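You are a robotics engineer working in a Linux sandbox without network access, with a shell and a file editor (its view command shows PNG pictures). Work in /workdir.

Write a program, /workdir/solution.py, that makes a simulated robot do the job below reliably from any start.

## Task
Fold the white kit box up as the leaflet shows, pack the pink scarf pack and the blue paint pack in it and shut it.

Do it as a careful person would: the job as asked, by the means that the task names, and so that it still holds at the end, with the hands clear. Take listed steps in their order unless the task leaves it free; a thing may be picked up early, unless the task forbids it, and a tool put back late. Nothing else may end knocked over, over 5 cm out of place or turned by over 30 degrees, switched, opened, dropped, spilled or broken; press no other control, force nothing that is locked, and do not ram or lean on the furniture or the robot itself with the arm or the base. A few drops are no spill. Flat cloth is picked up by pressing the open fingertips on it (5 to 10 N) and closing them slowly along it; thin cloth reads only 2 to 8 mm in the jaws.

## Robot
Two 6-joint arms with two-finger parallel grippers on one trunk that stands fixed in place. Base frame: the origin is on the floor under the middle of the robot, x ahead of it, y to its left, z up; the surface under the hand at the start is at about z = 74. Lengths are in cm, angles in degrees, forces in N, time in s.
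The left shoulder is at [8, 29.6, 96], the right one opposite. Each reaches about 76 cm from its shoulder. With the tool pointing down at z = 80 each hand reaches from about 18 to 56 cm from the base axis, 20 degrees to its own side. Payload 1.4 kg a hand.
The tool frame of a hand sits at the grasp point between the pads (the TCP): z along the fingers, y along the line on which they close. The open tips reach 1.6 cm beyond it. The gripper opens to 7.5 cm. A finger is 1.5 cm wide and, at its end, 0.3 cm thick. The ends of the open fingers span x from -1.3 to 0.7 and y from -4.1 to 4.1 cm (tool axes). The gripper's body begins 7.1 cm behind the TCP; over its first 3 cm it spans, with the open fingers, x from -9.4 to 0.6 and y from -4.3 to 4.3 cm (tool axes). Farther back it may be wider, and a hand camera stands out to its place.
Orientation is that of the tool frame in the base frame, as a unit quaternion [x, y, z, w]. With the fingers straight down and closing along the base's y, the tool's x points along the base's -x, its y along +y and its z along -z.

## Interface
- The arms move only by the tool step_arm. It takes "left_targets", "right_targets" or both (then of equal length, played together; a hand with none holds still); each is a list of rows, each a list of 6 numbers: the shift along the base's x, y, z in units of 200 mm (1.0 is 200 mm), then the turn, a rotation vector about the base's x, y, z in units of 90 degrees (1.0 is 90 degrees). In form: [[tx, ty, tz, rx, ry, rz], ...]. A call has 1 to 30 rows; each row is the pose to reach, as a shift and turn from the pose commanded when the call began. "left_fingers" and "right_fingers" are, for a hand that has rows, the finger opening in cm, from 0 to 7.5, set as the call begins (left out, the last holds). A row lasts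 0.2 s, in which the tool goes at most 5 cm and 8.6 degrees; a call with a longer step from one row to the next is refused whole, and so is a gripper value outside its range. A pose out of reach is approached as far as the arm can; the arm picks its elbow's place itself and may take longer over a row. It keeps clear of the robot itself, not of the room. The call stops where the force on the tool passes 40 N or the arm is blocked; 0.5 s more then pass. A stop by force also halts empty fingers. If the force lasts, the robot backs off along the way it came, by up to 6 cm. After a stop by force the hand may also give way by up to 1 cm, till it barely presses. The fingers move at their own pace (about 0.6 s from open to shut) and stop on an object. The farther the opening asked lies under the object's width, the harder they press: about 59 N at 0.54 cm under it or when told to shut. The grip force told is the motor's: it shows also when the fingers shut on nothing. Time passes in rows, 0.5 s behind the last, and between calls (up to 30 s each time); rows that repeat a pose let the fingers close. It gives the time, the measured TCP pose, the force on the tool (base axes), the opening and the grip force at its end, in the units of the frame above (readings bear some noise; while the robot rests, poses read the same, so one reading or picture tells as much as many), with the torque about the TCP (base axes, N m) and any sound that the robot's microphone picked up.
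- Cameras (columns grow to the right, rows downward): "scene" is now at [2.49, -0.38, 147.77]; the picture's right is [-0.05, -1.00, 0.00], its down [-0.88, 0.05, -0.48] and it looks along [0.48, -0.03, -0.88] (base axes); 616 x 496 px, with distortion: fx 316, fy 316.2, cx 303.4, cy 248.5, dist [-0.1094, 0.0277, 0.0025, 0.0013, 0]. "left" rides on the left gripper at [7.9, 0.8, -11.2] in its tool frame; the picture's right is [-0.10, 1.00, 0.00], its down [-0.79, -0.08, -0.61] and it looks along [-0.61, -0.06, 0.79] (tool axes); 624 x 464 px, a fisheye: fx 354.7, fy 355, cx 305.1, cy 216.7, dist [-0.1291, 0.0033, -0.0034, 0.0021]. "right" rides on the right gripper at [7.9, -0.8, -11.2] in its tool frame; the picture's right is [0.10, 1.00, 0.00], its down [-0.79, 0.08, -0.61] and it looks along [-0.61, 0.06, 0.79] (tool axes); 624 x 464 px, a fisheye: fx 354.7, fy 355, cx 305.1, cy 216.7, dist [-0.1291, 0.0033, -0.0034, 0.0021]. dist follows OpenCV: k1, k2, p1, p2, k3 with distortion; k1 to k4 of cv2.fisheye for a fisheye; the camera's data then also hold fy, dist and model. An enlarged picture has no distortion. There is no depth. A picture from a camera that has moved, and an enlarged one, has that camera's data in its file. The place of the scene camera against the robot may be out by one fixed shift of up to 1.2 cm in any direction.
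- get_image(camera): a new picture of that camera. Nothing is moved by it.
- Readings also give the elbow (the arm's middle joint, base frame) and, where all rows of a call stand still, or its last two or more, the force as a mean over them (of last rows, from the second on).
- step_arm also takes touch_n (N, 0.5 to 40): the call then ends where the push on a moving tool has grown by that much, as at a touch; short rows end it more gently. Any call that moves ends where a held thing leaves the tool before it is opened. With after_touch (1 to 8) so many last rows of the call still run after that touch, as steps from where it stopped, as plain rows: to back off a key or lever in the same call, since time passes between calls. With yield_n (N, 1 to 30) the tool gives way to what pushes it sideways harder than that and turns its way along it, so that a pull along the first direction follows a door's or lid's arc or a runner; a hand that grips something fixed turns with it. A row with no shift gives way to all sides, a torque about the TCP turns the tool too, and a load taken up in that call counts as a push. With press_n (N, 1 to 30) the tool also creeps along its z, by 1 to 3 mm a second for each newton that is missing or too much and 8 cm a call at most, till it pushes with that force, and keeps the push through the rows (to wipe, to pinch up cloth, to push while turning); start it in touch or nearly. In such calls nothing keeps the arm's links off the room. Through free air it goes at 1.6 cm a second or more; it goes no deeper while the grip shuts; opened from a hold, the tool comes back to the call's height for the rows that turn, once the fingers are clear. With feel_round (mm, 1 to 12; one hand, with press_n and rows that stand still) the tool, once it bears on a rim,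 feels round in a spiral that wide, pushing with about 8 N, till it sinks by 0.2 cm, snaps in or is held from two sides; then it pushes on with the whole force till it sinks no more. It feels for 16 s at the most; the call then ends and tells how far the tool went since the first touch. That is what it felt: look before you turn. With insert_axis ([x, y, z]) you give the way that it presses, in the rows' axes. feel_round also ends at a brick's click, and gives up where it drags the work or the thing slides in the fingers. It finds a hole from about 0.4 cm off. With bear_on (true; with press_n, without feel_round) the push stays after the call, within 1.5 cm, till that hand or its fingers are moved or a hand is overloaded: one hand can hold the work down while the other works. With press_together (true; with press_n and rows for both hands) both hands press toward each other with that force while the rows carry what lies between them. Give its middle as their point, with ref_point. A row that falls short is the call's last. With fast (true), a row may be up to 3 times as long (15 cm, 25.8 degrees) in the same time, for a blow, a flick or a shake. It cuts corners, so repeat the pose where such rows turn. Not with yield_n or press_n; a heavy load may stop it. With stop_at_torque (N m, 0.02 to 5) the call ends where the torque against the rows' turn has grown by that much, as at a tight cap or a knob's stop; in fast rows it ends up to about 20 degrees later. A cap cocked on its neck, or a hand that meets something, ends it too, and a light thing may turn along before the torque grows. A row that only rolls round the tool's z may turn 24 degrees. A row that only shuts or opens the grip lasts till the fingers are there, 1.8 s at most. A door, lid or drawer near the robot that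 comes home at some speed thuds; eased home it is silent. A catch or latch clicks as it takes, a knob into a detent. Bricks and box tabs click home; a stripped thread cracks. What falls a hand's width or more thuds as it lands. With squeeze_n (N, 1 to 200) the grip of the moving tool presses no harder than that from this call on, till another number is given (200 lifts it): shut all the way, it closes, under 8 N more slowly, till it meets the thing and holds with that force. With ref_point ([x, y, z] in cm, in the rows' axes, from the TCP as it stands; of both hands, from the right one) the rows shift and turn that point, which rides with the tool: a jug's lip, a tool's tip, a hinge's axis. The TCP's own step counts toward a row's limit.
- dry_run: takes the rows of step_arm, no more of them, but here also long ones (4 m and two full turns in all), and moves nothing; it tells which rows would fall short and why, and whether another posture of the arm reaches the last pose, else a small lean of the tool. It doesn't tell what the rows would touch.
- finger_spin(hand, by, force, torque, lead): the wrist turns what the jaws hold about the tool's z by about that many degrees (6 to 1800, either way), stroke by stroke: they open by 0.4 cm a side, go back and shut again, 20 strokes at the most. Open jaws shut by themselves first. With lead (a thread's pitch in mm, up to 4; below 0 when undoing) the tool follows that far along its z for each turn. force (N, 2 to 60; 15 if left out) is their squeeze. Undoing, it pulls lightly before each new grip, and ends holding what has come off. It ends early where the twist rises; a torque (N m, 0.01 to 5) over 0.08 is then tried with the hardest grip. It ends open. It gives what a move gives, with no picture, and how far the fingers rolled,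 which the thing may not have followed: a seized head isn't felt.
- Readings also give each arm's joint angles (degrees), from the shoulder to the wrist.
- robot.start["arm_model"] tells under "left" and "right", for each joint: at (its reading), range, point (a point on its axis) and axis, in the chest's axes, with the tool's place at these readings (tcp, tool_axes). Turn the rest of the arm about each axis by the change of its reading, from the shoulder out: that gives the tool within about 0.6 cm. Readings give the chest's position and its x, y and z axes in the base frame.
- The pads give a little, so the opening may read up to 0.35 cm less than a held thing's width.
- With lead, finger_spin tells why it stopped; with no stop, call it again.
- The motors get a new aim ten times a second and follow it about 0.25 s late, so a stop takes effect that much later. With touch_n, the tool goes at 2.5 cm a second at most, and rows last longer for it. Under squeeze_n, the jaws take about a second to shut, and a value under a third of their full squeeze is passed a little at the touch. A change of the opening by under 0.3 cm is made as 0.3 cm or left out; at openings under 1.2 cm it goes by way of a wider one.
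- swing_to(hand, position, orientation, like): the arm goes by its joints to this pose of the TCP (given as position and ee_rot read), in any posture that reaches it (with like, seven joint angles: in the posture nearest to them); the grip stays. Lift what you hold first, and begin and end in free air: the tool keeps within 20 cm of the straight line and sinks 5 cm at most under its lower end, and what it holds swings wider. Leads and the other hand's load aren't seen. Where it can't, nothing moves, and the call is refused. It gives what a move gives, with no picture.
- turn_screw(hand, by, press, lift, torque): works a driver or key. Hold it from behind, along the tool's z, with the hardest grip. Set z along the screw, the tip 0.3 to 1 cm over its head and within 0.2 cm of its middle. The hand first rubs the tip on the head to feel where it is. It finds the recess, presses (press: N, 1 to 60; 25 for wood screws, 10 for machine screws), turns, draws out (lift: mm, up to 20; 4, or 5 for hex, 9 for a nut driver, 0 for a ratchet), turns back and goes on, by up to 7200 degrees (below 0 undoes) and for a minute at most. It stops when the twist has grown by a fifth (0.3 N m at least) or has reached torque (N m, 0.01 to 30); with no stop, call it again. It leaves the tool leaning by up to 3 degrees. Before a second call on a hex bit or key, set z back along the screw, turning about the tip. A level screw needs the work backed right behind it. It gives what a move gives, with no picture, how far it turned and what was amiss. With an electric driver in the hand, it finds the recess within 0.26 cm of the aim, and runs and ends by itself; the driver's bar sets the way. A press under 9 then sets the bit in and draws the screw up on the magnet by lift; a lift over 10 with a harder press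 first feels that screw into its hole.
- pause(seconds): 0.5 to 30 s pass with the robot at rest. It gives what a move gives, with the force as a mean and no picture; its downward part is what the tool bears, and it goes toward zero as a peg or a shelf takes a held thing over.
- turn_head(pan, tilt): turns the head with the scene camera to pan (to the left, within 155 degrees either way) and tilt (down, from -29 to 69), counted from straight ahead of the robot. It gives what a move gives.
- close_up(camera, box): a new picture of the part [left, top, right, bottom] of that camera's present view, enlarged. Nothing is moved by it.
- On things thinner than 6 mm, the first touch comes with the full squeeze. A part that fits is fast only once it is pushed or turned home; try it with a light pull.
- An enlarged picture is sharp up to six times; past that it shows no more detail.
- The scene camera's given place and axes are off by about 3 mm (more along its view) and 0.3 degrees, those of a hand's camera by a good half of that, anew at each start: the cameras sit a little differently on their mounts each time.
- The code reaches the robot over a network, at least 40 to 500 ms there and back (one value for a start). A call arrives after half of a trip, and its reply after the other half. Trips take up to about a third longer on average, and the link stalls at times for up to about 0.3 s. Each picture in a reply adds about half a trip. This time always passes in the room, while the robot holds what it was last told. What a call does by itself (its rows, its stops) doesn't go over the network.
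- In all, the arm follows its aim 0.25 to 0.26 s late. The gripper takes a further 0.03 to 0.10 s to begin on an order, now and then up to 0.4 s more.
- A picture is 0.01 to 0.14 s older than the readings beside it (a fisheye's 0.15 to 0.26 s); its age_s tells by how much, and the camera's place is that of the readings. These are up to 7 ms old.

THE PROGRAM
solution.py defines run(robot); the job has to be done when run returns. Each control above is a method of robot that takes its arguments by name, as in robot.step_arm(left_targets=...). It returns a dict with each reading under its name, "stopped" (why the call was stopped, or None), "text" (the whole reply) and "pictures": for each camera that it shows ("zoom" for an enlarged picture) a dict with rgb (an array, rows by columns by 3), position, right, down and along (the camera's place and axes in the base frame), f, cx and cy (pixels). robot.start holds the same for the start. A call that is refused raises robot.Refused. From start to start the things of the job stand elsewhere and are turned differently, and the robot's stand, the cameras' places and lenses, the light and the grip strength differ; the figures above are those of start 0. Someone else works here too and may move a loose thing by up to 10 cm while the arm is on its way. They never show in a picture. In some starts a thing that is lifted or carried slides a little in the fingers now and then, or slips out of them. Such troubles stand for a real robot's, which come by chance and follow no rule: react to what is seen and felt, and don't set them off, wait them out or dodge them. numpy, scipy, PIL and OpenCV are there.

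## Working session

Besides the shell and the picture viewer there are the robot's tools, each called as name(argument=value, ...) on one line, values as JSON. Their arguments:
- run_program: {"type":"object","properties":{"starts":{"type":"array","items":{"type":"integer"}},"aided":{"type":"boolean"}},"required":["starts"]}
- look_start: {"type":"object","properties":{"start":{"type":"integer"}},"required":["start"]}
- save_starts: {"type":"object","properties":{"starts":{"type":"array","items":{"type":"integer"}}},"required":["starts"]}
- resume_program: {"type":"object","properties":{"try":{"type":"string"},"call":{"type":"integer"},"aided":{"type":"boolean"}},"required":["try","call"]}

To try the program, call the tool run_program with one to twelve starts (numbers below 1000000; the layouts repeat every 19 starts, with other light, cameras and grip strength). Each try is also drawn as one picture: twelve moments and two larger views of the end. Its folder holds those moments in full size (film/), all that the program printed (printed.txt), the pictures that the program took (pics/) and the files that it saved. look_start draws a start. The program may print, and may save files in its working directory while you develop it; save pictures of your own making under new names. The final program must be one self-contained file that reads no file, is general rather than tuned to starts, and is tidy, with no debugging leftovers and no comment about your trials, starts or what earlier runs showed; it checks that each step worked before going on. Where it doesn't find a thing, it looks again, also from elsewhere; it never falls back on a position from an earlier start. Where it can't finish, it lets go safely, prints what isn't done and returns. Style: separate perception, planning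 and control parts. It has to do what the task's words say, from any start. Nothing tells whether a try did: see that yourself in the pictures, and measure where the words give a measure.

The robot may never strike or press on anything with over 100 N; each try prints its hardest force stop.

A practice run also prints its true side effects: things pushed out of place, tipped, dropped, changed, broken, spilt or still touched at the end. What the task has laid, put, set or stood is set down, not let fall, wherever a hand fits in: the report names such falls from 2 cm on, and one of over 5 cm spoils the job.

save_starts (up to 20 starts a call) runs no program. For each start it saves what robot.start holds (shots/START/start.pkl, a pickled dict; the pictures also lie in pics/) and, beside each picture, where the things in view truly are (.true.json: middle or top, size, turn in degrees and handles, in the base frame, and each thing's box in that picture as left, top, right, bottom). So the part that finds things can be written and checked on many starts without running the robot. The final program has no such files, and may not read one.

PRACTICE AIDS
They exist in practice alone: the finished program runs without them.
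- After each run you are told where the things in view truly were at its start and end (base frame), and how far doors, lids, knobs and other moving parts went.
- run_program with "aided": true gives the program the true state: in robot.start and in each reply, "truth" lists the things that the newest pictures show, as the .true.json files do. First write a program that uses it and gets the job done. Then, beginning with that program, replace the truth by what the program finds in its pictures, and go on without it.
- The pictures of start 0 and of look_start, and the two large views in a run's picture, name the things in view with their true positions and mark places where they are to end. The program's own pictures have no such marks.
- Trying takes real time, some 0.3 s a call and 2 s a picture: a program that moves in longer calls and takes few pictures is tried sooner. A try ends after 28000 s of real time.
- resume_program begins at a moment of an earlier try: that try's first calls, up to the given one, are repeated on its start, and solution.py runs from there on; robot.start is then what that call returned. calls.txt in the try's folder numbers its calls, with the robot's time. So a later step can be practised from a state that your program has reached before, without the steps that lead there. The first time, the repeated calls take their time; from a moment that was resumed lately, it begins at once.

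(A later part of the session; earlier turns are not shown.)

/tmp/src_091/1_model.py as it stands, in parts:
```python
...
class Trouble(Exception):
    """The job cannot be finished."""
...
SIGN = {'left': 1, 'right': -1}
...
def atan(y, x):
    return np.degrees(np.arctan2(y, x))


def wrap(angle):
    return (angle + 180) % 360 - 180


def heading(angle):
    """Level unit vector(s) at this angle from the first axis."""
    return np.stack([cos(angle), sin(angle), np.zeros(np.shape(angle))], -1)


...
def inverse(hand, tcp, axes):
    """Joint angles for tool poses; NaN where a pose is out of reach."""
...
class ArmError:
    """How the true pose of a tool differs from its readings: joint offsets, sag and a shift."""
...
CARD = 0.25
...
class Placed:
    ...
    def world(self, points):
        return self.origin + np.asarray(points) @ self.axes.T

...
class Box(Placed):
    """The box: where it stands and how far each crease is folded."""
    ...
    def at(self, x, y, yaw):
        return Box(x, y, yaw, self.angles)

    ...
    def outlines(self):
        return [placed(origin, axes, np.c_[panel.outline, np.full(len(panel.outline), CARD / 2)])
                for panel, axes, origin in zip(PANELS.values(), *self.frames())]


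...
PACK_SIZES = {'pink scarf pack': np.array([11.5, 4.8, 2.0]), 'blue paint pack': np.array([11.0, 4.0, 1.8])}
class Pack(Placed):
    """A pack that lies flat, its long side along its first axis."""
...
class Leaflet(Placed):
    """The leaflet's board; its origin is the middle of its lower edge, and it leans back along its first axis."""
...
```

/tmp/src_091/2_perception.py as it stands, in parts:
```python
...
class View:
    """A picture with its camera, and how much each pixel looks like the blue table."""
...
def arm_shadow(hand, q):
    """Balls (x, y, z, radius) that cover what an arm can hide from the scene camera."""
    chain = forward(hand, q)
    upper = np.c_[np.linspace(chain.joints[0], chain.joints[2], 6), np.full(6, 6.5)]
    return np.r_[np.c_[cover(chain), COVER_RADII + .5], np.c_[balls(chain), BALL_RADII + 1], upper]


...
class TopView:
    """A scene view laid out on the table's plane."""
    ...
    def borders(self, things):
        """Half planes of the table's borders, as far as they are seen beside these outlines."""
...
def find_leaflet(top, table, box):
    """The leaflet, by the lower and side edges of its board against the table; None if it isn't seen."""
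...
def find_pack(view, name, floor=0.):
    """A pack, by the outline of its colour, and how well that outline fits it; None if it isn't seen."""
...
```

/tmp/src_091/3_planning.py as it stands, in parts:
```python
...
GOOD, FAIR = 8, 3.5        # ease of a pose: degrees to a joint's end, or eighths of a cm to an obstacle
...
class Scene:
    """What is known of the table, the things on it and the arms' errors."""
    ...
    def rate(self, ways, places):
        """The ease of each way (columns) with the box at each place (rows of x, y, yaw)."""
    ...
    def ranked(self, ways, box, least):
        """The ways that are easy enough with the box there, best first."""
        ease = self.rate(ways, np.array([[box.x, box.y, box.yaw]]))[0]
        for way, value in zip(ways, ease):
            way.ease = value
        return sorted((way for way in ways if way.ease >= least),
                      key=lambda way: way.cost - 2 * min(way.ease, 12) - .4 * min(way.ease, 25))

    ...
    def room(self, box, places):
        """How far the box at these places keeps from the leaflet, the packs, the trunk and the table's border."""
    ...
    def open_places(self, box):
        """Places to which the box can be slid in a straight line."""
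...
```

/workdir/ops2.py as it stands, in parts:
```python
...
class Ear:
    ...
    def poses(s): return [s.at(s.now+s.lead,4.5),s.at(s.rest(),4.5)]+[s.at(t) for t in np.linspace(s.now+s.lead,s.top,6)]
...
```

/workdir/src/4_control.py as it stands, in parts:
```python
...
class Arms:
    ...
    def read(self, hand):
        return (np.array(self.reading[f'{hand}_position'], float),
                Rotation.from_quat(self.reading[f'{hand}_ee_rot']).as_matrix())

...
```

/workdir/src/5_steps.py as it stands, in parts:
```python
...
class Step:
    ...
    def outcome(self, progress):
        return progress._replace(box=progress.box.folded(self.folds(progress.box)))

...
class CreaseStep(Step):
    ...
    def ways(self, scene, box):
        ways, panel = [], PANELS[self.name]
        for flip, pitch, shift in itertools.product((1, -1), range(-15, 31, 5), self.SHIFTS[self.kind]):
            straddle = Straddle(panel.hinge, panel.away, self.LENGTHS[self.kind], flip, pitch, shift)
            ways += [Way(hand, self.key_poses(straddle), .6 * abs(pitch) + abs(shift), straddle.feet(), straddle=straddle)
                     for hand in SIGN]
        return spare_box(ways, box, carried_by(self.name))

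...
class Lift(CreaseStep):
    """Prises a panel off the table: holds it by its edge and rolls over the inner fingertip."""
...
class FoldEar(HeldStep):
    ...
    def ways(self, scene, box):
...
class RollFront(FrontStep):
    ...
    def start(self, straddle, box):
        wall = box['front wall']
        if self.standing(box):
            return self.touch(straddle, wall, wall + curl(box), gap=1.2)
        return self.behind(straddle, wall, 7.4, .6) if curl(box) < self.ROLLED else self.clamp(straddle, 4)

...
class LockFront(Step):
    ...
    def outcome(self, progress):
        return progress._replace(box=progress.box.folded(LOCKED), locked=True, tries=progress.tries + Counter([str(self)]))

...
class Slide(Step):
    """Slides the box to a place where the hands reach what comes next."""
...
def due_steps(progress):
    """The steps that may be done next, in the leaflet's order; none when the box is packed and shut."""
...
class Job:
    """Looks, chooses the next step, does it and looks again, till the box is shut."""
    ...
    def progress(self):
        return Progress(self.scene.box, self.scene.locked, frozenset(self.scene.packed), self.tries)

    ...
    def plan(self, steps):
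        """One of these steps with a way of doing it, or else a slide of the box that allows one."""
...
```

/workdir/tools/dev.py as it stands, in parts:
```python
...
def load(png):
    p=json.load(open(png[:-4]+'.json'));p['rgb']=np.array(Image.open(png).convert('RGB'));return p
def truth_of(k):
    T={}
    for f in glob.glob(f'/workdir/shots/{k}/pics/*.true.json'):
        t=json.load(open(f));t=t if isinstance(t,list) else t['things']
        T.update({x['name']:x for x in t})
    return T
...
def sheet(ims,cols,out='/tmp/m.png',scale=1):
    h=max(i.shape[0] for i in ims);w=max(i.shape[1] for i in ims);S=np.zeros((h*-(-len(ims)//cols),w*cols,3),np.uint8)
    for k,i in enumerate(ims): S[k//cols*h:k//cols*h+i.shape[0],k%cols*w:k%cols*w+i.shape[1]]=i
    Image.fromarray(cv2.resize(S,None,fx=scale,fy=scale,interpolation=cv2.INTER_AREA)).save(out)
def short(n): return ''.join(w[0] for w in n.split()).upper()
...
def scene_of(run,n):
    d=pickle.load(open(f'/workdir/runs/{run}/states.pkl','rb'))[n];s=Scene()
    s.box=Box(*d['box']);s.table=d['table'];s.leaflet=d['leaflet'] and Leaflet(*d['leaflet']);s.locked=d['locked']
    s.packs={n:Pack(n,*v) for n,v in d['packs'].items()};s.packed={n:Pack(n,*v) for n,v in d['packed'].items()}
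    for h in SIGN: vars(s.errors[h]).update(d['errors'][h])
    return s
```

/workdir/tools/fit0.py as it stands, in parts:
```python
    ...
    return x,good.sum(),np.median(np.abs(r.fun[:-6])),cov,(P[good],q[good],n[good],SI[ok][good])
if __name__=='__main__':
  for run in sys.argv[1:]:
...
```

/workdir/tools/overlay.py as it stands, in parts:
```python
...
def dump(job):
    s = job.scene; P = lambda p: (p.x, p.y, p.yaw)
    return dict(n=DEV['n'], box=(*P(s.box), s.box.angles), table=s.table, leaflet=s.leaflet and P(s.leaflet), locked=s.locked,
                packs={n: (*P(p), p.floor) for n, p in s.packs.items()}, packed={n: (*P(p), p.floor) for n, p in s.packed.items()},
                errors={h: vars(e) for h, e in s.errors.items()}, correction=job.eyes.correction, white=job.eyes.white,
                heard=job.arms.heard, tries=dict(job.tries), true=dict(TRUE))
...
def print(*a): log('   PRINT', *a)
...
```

resume_program(try="091_start0", call=387, aided=true)

```text
start 0: the program ran to its end; ended at 923 s after 65 calls; force stops 1, the hardest at 40 N; side effects: none; picture: runs/092_start0/film.png
truly, at the start (base frame, cm): white kit box middle [36.8, -5.8, 74.1], turned 119.0 degrees; pink scarf pack middle [50.2, 21.8, 75.0], turned -4.0 degrees; white kit box inside top [36.6, -5.8, 74.3], turned 119.0 degrees; blue paint pack middle [67.1, 11.8, 74.9], turned 146.0 degrees; white kit box back wall middle [27.4, -10.9, 74.1], turned to -0.0 degrees (shut 90.0, open 0.0); white kit box right back ear middle [22.0, -1.1, 74.1], turned to 0.0 degrees (shut 90.0, open 0.0); white kit box right side middle [31.4, 4.1, 74.1], turned to 0.0 degrees (shut 90.0, open 0.0); white kit box lid middle [18.5, -15.9, 74.1], turned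 to 0.0 degrees (shut 90.0, open 0.0); white kit box right lid wing middle [13.3, -7.1, 74.1], turned to 0.0 degrees (shut 90.0, open 0.0); white kit box right front ear middle [40.8, 9.2, 74.1], turned to -0.0 degrees (shut 90.0, open 0.0); white kit box left back ear middle [32.9, -20.7, 74.1], turned to 0.0 degrees (shut 90.0, open 0.0); white kit box left side middle [42.2, -15.6, 74.1], turned to 0.0 degrees (shut 90.0, open 0.0); white kit box left lid wing middle [23.1, -24.9, 74.1], turned to 0.0 degrees (shut 90.0, open 0.0); white kit box front wall middle [46.2, -0.6, 74.1], turned to -0.0 degrees (shut 90.0, open 0.0); white kit box wall top middle [48.7, 0.8, 74.1], turned to -0.0 degrees (shut 90.0, open 0.0); white kit box left front ear middle [51.6, -10.4, 74.1], turned to -0.0 degrees (shut 90.0, open 0.0)
truly, at the end (base frame, cm): white kit box middle [32.9, -1.4, 74.1], turned 157.0 degrees; pink scarf pack middle [50.2, 21.8, 75.0], turned -4.0 degrees; white kit box inside top [32.8, -1.5, 74.3], turned 157.0 degrees; blue paint pack middle [67.1, 11.8, 74.9], turned 146.0 degrees; white kit box lid flap middle [20.9, -29.6, 74.2], turned to 0.2 degrees (shut 90.0, open 0.0); white kit box left lid wing middle [33.9, -24.9, 74.2], turned to 0.9 degrees (shut 90.0, open 0.0); white kit box lid middle [24.7, -20.6, 74.2], turned to -0.1 degrees (shut 90.0, open 0.0); kit box leaflet middle [54.9, -28.3, 87.3], turned -139.0 degrees; white kit box right lid wing middle [15.2, -17.0, 74.2], turned to 0.1 degrees (shut 90.0, open 0.0); white kit box left back ear middle [35.2, -10.9, 76.8], turned to 88.2 degrees (shut 90.0, open 0.0); white kit box back wall middle [28.7, -11.3, 74.2], turned to 0.0 degrees (shut 90.0, open 0.0); white kit box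 right front ear middle [30.7, 8.1, 76.8], turned to 89.6 degrees (shut 90.0, open 0.0); white kit box wall top middle [36.0, 5.8, 79.3], turned to 80.3 degrees (shut 90.0, open 0.0); white kit box right back ear middle [24.4, -6.4, 76.8], turned to 88.4 degrees (shut 90.0, open 0.0); white kit box front wall middle [36.1, 6.1, 76.7], turned to 89.5 degrees (shut 90.0, open 0.0); white kit box inner wall middle [35.8, 5.5, 76.9], turned to 98.8 degrees (shut 90.0, open 0.0)
truly, parts that move: white kit box back wall turns from 90 (shut) to 0 (open) degrees: -0 at the start, -4.8 to 1.7 on the way, 0 at the end; white kit box right back ear turns from 90 (shut) to 0 (open) degrees: 0 at the start, -25.2 to 149.6 on the way, 88.4 at the end; white kit box right side turns from 90 (shut) to 0 (open) degrees: 0 at the start, 0 to 145.3 on the way, 88.7 at the end; white kit box lid turns from 90 (shut) to 0 (open) degrees: 0 at the start, -0.6 to 3.7 on the way, -0.1 at the end; white kit box right lid wing turns from 90 (shut) to 0 (open) degrees: 0 at the start, -1.3 to 0.2 on the way, 0.1 at the end; white kit box right front ear turns from 90 (shut) to 0 (open) degrees: -0 at the start, -25.3 to 149.2 on the way, 89.6 at the end; white kit box left back ear turns from 90 (shut) to 0 (open) degrees: 0 at the start, -19.7 to 149.8 on the way, 88.2 at the end; white kit box left side turns from 90 (shut) to 0 (open) degrees: 0 at the start, 0 to 143.3 on the way, 88.7 at the end
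 lift the
```

```bash
cd /workdir; python3 tools/lg.py 092; python3 tools/lg.py 092 t 388
```

```text
== 092_start0
=> @(32 -2 67) WT=23/15 RS=87 RFE=88 RBE=89 LS=86 LFE=88 LBE=88
388 raise front wall L e21 c8 f1 p10 | hold (-4 2) e9 c23 => FW=51 WT=47/44 IW=5
406 roll front wall over L e30 c0 f1 p0 | hold (-2 2) e17 c8 !STOP[417] the force on the tool passed it !! stopped in row 1 (right hand): the force on the tool passed its limit => FW=52 WT=56 IW=29
427 roll front wall over L e30 c6 f1 p0 | hold (-2 2) e18 c9  heard: click, click => FW=90 WT=90/80 IW=90/99 LS=89 !! dev stop. Not done: pack the pink scarf pack, pack the blue paint pac
[388] 412s > raise the front wall left e21 c8 flip=1 pitch=10 at=(13.3 1.8) | hold (-4 2) e9 c23
 [389] r (-4.0 2.1 8.4)w0.00 F (-1 -1 3) box (0.3 -0.1 0.2) 0 IW=3 LBE=88 LFE=88 LS=86 RBE=89 RFE=88 RS=87 WT=15
 [391] r (-3.9 2.1 0.5)w0.00 F (1 -3 1) box (0.3 -0.1 0.1) 0 
 [392] r (-4.1 2.1 0.3)w0.00 F (3 -3 10) box (0.3 -0.1 0.1) 0 
 [393] l (16.9 1.8 5.5)(19.6 1.9 4.1) F (-1 5 2) box (0.3 -0.1 0.1) 0 
 [394] l (16.9 1.7 2.6)(19.6 1.7 1.2) F (0 1 2) box (0.3 -0.1 0.1) 0 
 [395] l (16.8 1.8 1.5)(19.5 1.8 0.1) F (-0 1 2) box (0.3 -0.1 0.1) 0 
 [396] l (16.8 1.8 1.3)(19.5 1.8 -0.0) F (0 -1 4) box (0.3 -0.1 0.1) 0 
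 [397] l (15.4 1.5 1.2)(18.2 1.5 -0.0) F (3 0 6) box (0.3 -0.1 0.1) 0 
 [399] l (1.6 1.8 5.4)(4.6 1.8 5.3) F (1 0 6) box (0.3 -0.1 0.1) 0 FW=91 IW=15 LFE=95 LS=88 RFE=94 WT=77
 [401] l (9.8 1.7 8.1)(12.6 1.7 7.0) F (-0 -1 2) box (0.3 -0.1 0.1) 0 FW=51 IW=5 LFE=88 LS=86 RFE=89 WT=44
 [402] l (9.8 2.0 11.6)(12.6 2.0 10.5) F (-0 -3 -2) box (0.3 -0.1 0.1) 0 
 [403] l (33.8 18.7 22.2)(36.6 19.9 22.2) F (2 -2 1) box (0.3 -0.1 0.1) 0 
 [404] r (-4.2 2.2 8.0)w0.00 F (2 -2 -2) box (0.3 -0.1 0.1) 0 
 [405] r (-35.1 -10.0 22.2)w0.00 F (-2 3 -3) box (0.3 -0.1 0.1) 0 
[406] 436s =: at (32.5 -1.8 66.9) err (-0.2 -0.1 -0.1) FW=51/51 WT=47/44 IW=3/5
```

```bash
cd /workdir; python3 tools/lg.py 092 t 406; python3 tools/lg.py 092 t 427
```

```text
[406] 436s > roll the front wall over left e30 c0 flip=1 pitch=0 at=(13.3 1.8) | hold (-2 2) e17 c8
 [407] r (-2.0 2.0 8.5)w0.00 F (3 -2 -1) box (0.2 -0.2 0.1) 0 
 [409] r (-2.0 2.1 0.3)w0.00 F (0 -1 2) box (0.2 -0.2 0.1) 0 
 [410] r (-2.4 2.1 0.0)w0.00 F (1 -1 13) box (0.2 -0.2 0.1) 0 
 [411] l (12.2 1.7 12.4)(17.9 1.7 10.6) F (-0 4 -0) box (0.2 -0.2 0.1) 0 
 [412] l (12.1 1.7 8.5)(17.9 1.7 6.6) F (0 -3 0) box (0.2 -0.2 0.1) 0 
 [413] l (4.4 1.9 3.6)(10.4 1.9 3.7) F (1 2 4) box (0.2 -0.2 0.1) 0 FW=91 IW=18 LFE=94 LS=90 RFE=93 RS=90 WT=97
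 [414] l (4.9 1.9 3.0)(10.1 1.9 3.0) F (-0 1 6) box (0.2 -0.2 0.1) 0 IW=30
 [415] l (5.8 2.0 2.1)(10.3 2.0 2.2) F (-2 -3 3) box (0.2 -0.2 0.1) 0 IW=52 LFE=92 RFE=91
 [416] l (6.3 2.0 1.8)(10.2 2.0 1.9) F (-3 1 4) box (0.3 -0.1 0.1) 0 IW=59
 [417] STOP stopped in row 1 (right hand): the force on the tool passed its limit 
 [417] l (5.7 1.7 2.2)(8.8 1.7 2.1) F (-2 -2 0) box (0.6 -0.2 0.2) 0 FW=88 IW=50 LFE=90 WT=95
 [418] l (5.9 1.7 2.1)(8.7 1.7 2.1) F (-1 -0 -0) box (0.7 -0.3 0.2) 0 IW=53
 [419] r (-1.6 2.1 0.5)w0.00 F (-1 0 -0) box (0.7 -0.3 0.2) 0 
 PRINT roll the front wall over: stopped in row 1 (right hand): the force on the tool passed its limit at 40 N (the readings are from after the stop);
 [420] l (5.9 1.8 2.1)(8.7 1.8 2.1) F (1 -0 -0) box (0.7 -0.3 0.2) 0 
 [421] l (4.6 1.8 2.2)(9.9 1.8 2.1) F (-0 0 1) box (0.8 -0.3 0.1) 0 IW=44 WT=91
 [422] l (4.5 1.9 9.9)(9.8 1.9 9.9) F (1 4 -2) box (0.7 -0.2 0.1) 0 FW=52 IW=29 LS=86 RFE=88 RS=87 WT=56
 [423] l (32.5 18.1 22.4)(37.4 20.2 22.4) F (2 -3 1) box (0.7 -0.2 0.1) 0 
 [424] r (-1.6 2.0 0.6)w0.00 F (1 -1 -1) box (0.7 -0.2 0.1) 0 
 [425] r (-1.7 2.1 8.3)w0.00 F (-0 0 -3) box (0.7 -0.2 0.1) 0 
 [426] r (-35.0 -10.5 22.4)w0.00 F (-0 1 0) box (0.7 -0.2 0.1) 0 
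[427] 460s =: at (32.6 -1.5 67.0) err (-0.3 -0.2 -0.0) FW=54/52 WT=54/56 IW=31/29
[427] 461s > roll the front wall over left e30 c6 flip=1 pitch=0 at=(13.3 1.8) | hold (-2 2) e18 c9
 [428] r (-2.0 2.1 8.4)w0.00 F (1 -1 2) box (0.2 -0.2 0.1) 0 
 [430] r (-1.8 1.9 0.3)w0.00 F (-1 0 4) box (0.2 -0.2 0.1) 0 
 [431] r (-2.1 1.9 0.0)w0.00 F (3 -1 12) box (0.2 -0.2 0.1) 0 
 [432] l (5.1 1.8 9.8)(12.1 1.8 7.3) F (1 3 0) box (0.2 -0.2 0.1) 0 
 [433] l (5.1 1.8 5.9)(12.0 1.7 3.4) F (0 1 1) box (0.2 -0.2 0.1) 0 
 [434] l (1.4 1.9 6.5)(8.3 1.9 4.0) F (1 0 -3) box (0.2 -0.2 0.1) 0 FW=85
 [435] l (3.9 1.9 5.6)(8.1 1.9 4.1) F (1 -2 -0) box (0.1 -0.2 0.1) 0 FW=88 IW=31 WT=60
 [436] l (4.4 2.1 2.5)(8.2 2.1 2.5) F (1 2 3) box (0.1 -0.2 0.1) 0 IW=47 LS=89 RS=89 WT=88
 [437] l (5.0 2.1 1.9)(8.3 2.1 1.9) F (0 4 5) box (0.1 -0.2 0.1) 0 IW=51 WT=94
 [438] l (5.2 2.1 1.6)(8.3 2.1 1.6) F (1 4 3) box (0.1 -0.2 0.1) 0 WT=96
 [439] l (5.9 2.2 1.5)(8.2 2.2 1.6) F (0 1 3) box (0.1 -0.2 0.1) 0 IW=62
 [440] l (6.1 2.1 1.6)(8.3 2.1 1.6) F (-2 -1 -0) box (0.1 -0.2 0.1) 0 IW=66
 [441] l (6.3 2.1 1.6)(8.2 2.1 1.6) F (-1 -1 1) box (0.1 -0.2 0.1) 0 IW=72 WT=90
 [442] l (7.2 2.1 1.8)(8.1 2.1 1.7) F (-3 -2 0) box (0.1 -0.2 0.1) 0 FW=90 IW=108 WT=72
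 [443] l (7.3 2.1 1.8)(8.1 2.1 1.7) F (0 1 2) box (0.1 -0.2 0.1) 0 IW=106 WT=74
 [444] l (7.4 2.1 1.6)(8.3 2.1 1.6) F (-2 2 11) box (0.1 -0.2 0.1) 0 IW=104 WT=76
 [445] !! heard: click, click
 [445] l (7.4 2.2 1.5)(8.3 2.1 1.5) F (-2 0 16) box (0.1 -0.2 0.1) 0 IW=100 WT=80
 [446] l (7.3 2.1 1.6)(8.2 2.1 1.6) F (-0 2 2) box (0.1 -0.2 0.1) 0 
 [447] l (5.3 1.9 1.7)(10.3 1.9 1.7) F (1 8 2) box (0.1 -0.2 0.1) 0 
 [448] l (5.2 2.0 8.9)(10.2 2.0 8.9) F (-0 3 -0) box (0.1 -0.2 0.1) 0 
 [449] l (32.4 18.4 22.2)(37.0 20.4 22.2) F (2 -4 2) box (0.1 -0.2 0.1) 0 
 [450] r (-2.1 1.9 8.0)w0.00 F (0 0 -2) box (0.1 -0.2 0.1) 0 
 [451] r (-35.3 -10.3 22.3)w0.00 F (1 1 -4) box (0.1 -0.2 0.1) 0 
[452] 492s =: at (32.7 -1.5 66.9) err (-0.2 -0.1 -0.1) FW=90/90 WT=90/80 IW=90/99 LS=91/89
```

```bash
cd /workdir; ls runs/092_start0 runs/092_start0/film; grep -n "" runs/092_start0/calls.txt | sed -n '412,419p' | cut -c1-400; grep -h "STOP" runs/*/log.txt | sed 's/.*STOP//' | cut -c1-75 | sed 's/row [0-9]*/row/' | sort | uniq -c
```

```text
runs/092_start0:
calls.txt
film
film.png
log.txt
looks.pkl
pics
printed.txt
solution.py
states.pkl

runs/092_start0/film:
00_0s.png
01_37s.png
02_63s.png
03_100s.png
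04_153s.png
05_213s.png
06_281s.png
07_398s.png
08_551s.png
09_725s.png
10_796s.png
11_923s.png
412:412 849.5 s step_arm
413:413 852.6 s step_arm
414:414 854.0 s step_arm
415:415 855.7 s step_arm
416:416 857.1 s step_arm
417:417 858.1 s step_arm
418:418 859.1 s swing_to
419:419 860.0 s swing_to
      3  stopped in row (left hand): the arm was blocked (hand on something o
      1  stopped in row (left hand): the arm was blocked; the commanded pose
      1  stopped in row (left hand): the force on the tool passed its limit a
     13  stopped in row (left hand): the held thing left the tool; the comman
      1  stopped in row (right hand): the arm was blocked (forearm on the oth
      2  stopped in row (right hand): the arm was blocked (hand on something 
      2  stopped in row (right hand): the force on the tool passed its limit 
     12  stopped in row (right hand): the held thing left the tool; the comma
```

```bash
cd /workdir; cat > /tmp/d2.py <<'EOF'
exec(open('/workdir/tools/dev.py').read())
S=pickle.load(open('/workdir/runs/091_start2/states.pkl','rb'));print(list(S))
s=scene_of('091_start2',list(S)[-1]);box=s.box
print(box.x,box.y,box.yaw,s.leaflet.x,s.leaflet.y,s.leaflet.yaw,{n:(p.x,p.y,p.yaw) for n,p in s.packs.items()},s.table)
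here=np.array([box.x,box.y,box.yaw])
print('room',s.room(box,here[None]))
P=s.open_places(box);print(len(P),P.min(0) if len(P) else '',P.max(0) if len(P) else '')
g=s.ranked(Slide().ways(s,box),box,FAIR);print(len(g),[(w.hand,w.ease,w.cost) for w in g[:5]])
st=Lift('left side');w=st.ways(s,box);print(s.rate(w,here[None]).max())
if len(P): print(np.sort(s.rate(w,P).max(1))[::-1][:20])
EOF
python3 /tmp/d2.py; ls runs/091_start2/film
```

```text
[71, 86, 101, 116, 135]
30.57291383644758 -15.906524243997735 50.164150435283254 39.666666666666664 -25.75 -39.333333333333336 {'blue paint pack': (np.float64(57.87777792245872), np.float64(-0.2470756933471503), np.float64(97.0871611254245)), 'pink scarf pack': (np.float64(40.405714128107704), np.float64(9.847659123492829), np.float64(7.550129517085109))} (array([[-0.7 ,  0.71],
       [ 0.7 , -0.71],
       [ 0.7 ,  0.71],
       [ 1.  ,  0.  ]]), array([-11.23,  72.28,  82.63,  99.5 ]))
room [-0.29]
0  
54 [('right', np.float64(30.0), 1.6), ('right', np.float64(18.235030687206123), 0.0), ('right', np.float64(26.553996072823317), 3.0), ('right', np.float64(21.30207622715652), 4.6), ('left', np.float64(12.019793240007289), 1.6)]
-11.125523244902297
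00_0s.png
01_14s.png
02_31s.png
03_51s.png
04_70s.png
05_90s.png
06_101s.png
07_123s.png
08_144s.png
09_165s.png
10_200s.png
11_228s.png
```

View /workdir/shots/2/pics/000_scene.png

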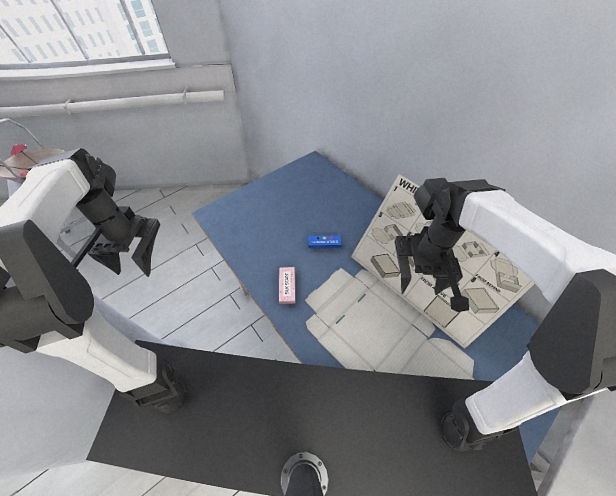

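```bash
cd /workdir; cat > tools/layouts.py <<'EOF'
# builds /workdir/tools/layouts.pkl from the saved shots
exec(open('/workdir/tools/dev.py').read())
L={}
for k in range(19):
    T=truth_of(k);st=pickle.load(open(f'/workdir/shots/{k}/start.pkl','rb'))
    b=T['white kit box'];box=Box(*b['centre'][:2],b['yaw']-90)
    q={h:inverse(h,np.array(st[f'{h}_position'],float),Rotation.from_quat(st[f'{h}_ee_rot']).as_matrix()) for h in SIGN}
    v=View(st['pictures']['scene'],np.concatenate([arm_shadow(h,q[h]) for h in SIGN]));top=TopView(v)
    table=top.borders(box.outlines());lf=find_leaflet(top,table,box);t=T.get('kit box leaflet')
    packs={}
    for n in PACK_SIZES:
        if n in T: packs[n]=(*T[n]['centre'][:2],T[n]['yaw'])
        else:
            p=find_pack(v,n)[0];packs[n]=p and (p.x,p.y,p.yaw)
    tl=t and (*(np.array(t['centre'][:2])-6.8*heading(t['yaw']+90)[:2]),wrap(t['yaw']+90))
    L[k]=dict(box=(box.x,box.y,box.yaw),table=table,leaflet=lf and (lf.x,lf.y,lf.yaw),tl=tl,packs=packs)
    f=lambda x:'-' if x is None else '('+' '.join(f'{a:.0f}' for a in x)+')'
    print(k,f(L[k]['box']),'leaf',f(L[k]['leaflet']),f(tl),[f(p) for p in packs.values()],' '.join(f'{atan(n[1],n[0]):.0f}:{o:.0f}' for n,o in zip(*table) if o<99))
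pickle.dump(L,open('/workdir/tools/layouts.pkl','wb'))
EOF
python3 tools/layouts.py
```

```text
0 (37 -6 29) leaf (47 -21 -46) - ['(50 22 -4)', '(67 12 146)'] 135:-12
1 (34 -2 62) leaf (43 -22 -42) (46 -24 -41) ['(58 13 55)', '(66 -3 -13)'] 134:-11 45:92
2 (31 -15 50) leaf (40 -26 -40) (42 -27 -40) ['(41 10 8)', '(58 0 98)'] 135:-12 -45:74 45:83
3 (37 -16 27) leaf (41 -36 -50) (42 -39 -50) ['(47 8 -151)', '(65 6 -66)'] 135:-21 -44:83 46:84
4 (39 -6 19) leaf (35 -37 -53) - ['(56 14 -49)', '(70 10 57)'] 135:-17
5 (29 -6 63) leaf (35 -31 -34) (35 -38 -35) ['(48 17 -142)', '(58 6 -163)'] 134:-11 -45:72 45:83
6 (32 -20 21) leaf - - ['(50 11 33)', '(59 4 163)'] 135:-22 -44:82 46:83
7 (36 -10 22) leaf (52 -24 -38) - ['(52 14 13)', '(73 7 -24)'] 135:-17 46:92
8 (32 0 58) leaf (59 13 -82) - ['(39 32 95)', '(50 24 -176)'] -180:-20 0:78
9 (30 -9 36) leaf (47 -30 -49) (49 -32 -49) ['(54 -4 -121)', '(66 5 -11)'] 135:-17 -44:78 45:82
10 (32 -9 42) leaf (44 -32 -52) - ['(60 -1 -75)', '(67 9 153)'] 
11 (35 -14 40) leaf (40 -31 -52) (42 -33 -52) ['(57 13 72)', '(63 -2 -33)'] 134:-17 -45:78 45:88
12 (35 -15 55) leaf (51 -25 -38) - ['(44 12 -174)', '(69 3 -53)'] 135:-17 45:88
13 (43 -8 45) leaf (54 -19 -45) - ['(57 15 109)', '(69 18 127)'] 134:-16
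14 (33 -6 44) leaf (46 -28 -53) - ['(65 3 -89)', '(49 16 -66)'] -45:78
15 (33 -10 59) leaf (52 -23 -38) (53 -25 -38) ['(52 18 -120)', '(62 1 29)'] 134:-17 46:88
16 (40 -0 51) leaf (42 -23 -44) - ['(65 -2 87)', '(66 16 -165)'] 135:-12
17 (41 -11 44) leaf (48 -27 -52) - ['(57 20 -134)', '(68 13 -138)'] 131:-11 135:-16 45:93
18 (37 -15 27) leaf (47 -28 -48) - ['(48 11 59)', '(69 6 4)'] 135:-16 -45:77 46:87
```

```bash
cd /workdir; cat > tools/sim.py <<'EOF'
# offline planning run with ideal outcomes: sim.py layouts... [seed=N]
exec(open('/workdir/tools/dev.py').read())
LAY=pickle.load(open('/workdir/tools/layouts.pkl','rb'))
NEAR={10:-17,14:-17}
def scene_for(k,seed=0):
    d=LAY[k];s=Scene();r=np.random.default_rng(seed*100+k);j=(lambda n,a:r.normal(0,a,n)*(seed>0))
    s.box=Box(*(np.array(d['box'])+j(3,.5)));s.table=d['table']
    if k in NEAR: s.table=(np.array([heading(135)[:2],heading(-45)[:2],heading(45)[:2]]),np.array([NEAR[k],78,88.]))
    s.leaflet=Leaflet(*(d['leaflet'] or (40,-39,-50)));s.packs={n:Pack(n,*(np.array(p)+j(3,.4))) for n,p in d['packs'].items()}
    s.errors={h:ArmError(h,np.r_[j(6,1.6),np.zeros(6),j(3,.4),np.zeros(8)]) for h in SIGN}
    return s,j
def simulate(k,seed=0):
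    job=Job.__new__(Job);job.scene,j=scene_for(k,seed);s=job.scene;job.tries,job.last=Counter(),None;out=[];t0=time.time()
    try:
        while True:
            steps=due_steps(job.progress())
            if not steps: break
            step,way=job.plan(steps);job.tries[str(step)]+=1
            if job.tries[str(step)]>12: raise Trouble('loop '+str(step))
            e=min([way.ease]+[h.ease for h in way.helpers])
            if isinstance(step,Slide): s.box=s.box.at(*(way.path[-1]+j(3,.3)));out.append('S%s(%.0f,%.0f,%.0f)'%('p' if way.opening>7 else '',*way.path[-1]))
            elif isinstance(step,DrawPack):
                p=s.packs[step.pack];d=s.box.world(way.poses[2].point)-s.box.world(way.poses[0].point)
                s.packs[p.name]=Pack(p.name,p.x+d[0],p.y+d[1],p.yaw);out.append('D%s(%.0f,%.0f)'%(p.name[0],p.x+d[0],p.y+d[1]))
            else:
                p=step.outcome(job.progress());s.box,s.locked=p.box,p.locked
                if isinstance(step,PutPack):
                    pose=way.poses[0];flip,pitch,off=way.grasp;yaw=atan(pose.axes[1,1],pose.axes[0,1])-90-flip
                    s.packed[step.pack]=Pack(step.pack,*(pose.point-off*heading(yaw+flip))[:2],yaw,CARD);del s.packs[step.pack]
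                if e<GOOD or way.cost>19: out.append(f"{short(str(step).replace('the ',''))}:e{e:.0f}c{way.cost:.0f}")
            job.last=step
        res='OK'
    except Trouble as t: res='FAIL '+str(t)
    print(k,f'{time.time()-t0:.0f}s',' '.join(out),res,flush=True)
    return job
if __name__=='__main__':
    seed=next((int(a[5:]) for a in sys.argv if a.startswith('seed=')),0)
    for k in sys.argv[1:]:
        if k.isdigit(): simulate(int(k),seed)
EOF
export OMP_NUM_THREADS=1 OPENBLAS_NUM_THREADS=1
(timeout 570 python3 tools/sim.py 0 2 4 6 8 10 12 14 16 18 > /tmp/s0.txt 2>&1 &  timeout 570 python3 tools/sim.py 1 3 5 7 9 11 13 15 17 > /tmp/s1.txt 2>&1; wait); cat /tmp/s0.txt /tmp/s1.txt | sort -n
```

```text
0 9s S(34,-2,65) S(44,-2,47) RFW:e11c20 RFWO:e16c20 Db(50,18) S(40,8,71) OK
1 13s S(38,-4,44) FLFEI:e11c22 S(32,-6,56) RFW:e20c20 Dp(53,14) Db(48,13) S(50,4,32) S(48,6,56) OK
2 1s  FAIL no way was found to lift the left side
3 9s S(30,-14,51) S(34,-16,51) S(32,-18,45) Db(51,9) S(40,-4,69) OK
4 10s S(32,-6,55) RFW:e20c20 Db(53,16) S(42,2,67) OK
5 3s S(34,-8,51) FAIL no way was found to fold the right back ear in
6 10s S(36,-12,57) FLFEI:e22c22 S(32,-14,63) Db(50,6) S(44,-2,63) OK
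7 8s S(34,-10,70) Db(51,7) S(42,-8,70) OK
8 2s  FAIL no way was found to lift the right side
9 8s S(32,-22,24) S(32,-6,78) Sp(42,2,66) Db(54,15) FAIL no way was found to draw the pink scarf pack nearer
10 9s S(36,-10,60) Dp(46,7) Db(48,12) S(40,0,72) OK
11 10s S(38,-6,52) FLFEI:e20c22 Dp(54,15) Db(48,10) S(38,-2,58) S(44,0,64) OK
12 8s S(38,-12,55) S(34,-14,55) Db(46,11) S(34,-2,91) OK
13 6s S(38,-6,51) FLFEI:e19c22 Db(50,15) S(42,2,63) OK
14 10s S(38,-10,32) S(30,-10,62) Dp(43,3) S(42,2,68) OK
15 10s S(36,-10,65) Db(47,10) S(50,-2,41) S(46,-6,59) OK
16 9s FLFEI:e20c22 Dp(52,14) Db(51,22) S(50,4,33) S(46,10,63) OK
17 8s S(36,-4,68) Db(50,16) S(42,0,68) OK
18 18s S(30,-10,63) S(30,-16,51) Db(48,14) S(52,-2,33) S(52,0,45) RL:e5c16 S(52,2,57) OK
```

```bash
cd /workdir; cat > /tmp/d3.py <<'EOF'
exec(open('/workdir/tools/dev.py').read())
sheet([load(f'/workdir/shots/{k}/pics/000_scene.png')['rgb'][100:440,100:616] for k in (5,8,9,6)],2)
EOF
python3 /tmp/d3.py
```

```text
(no output)
```

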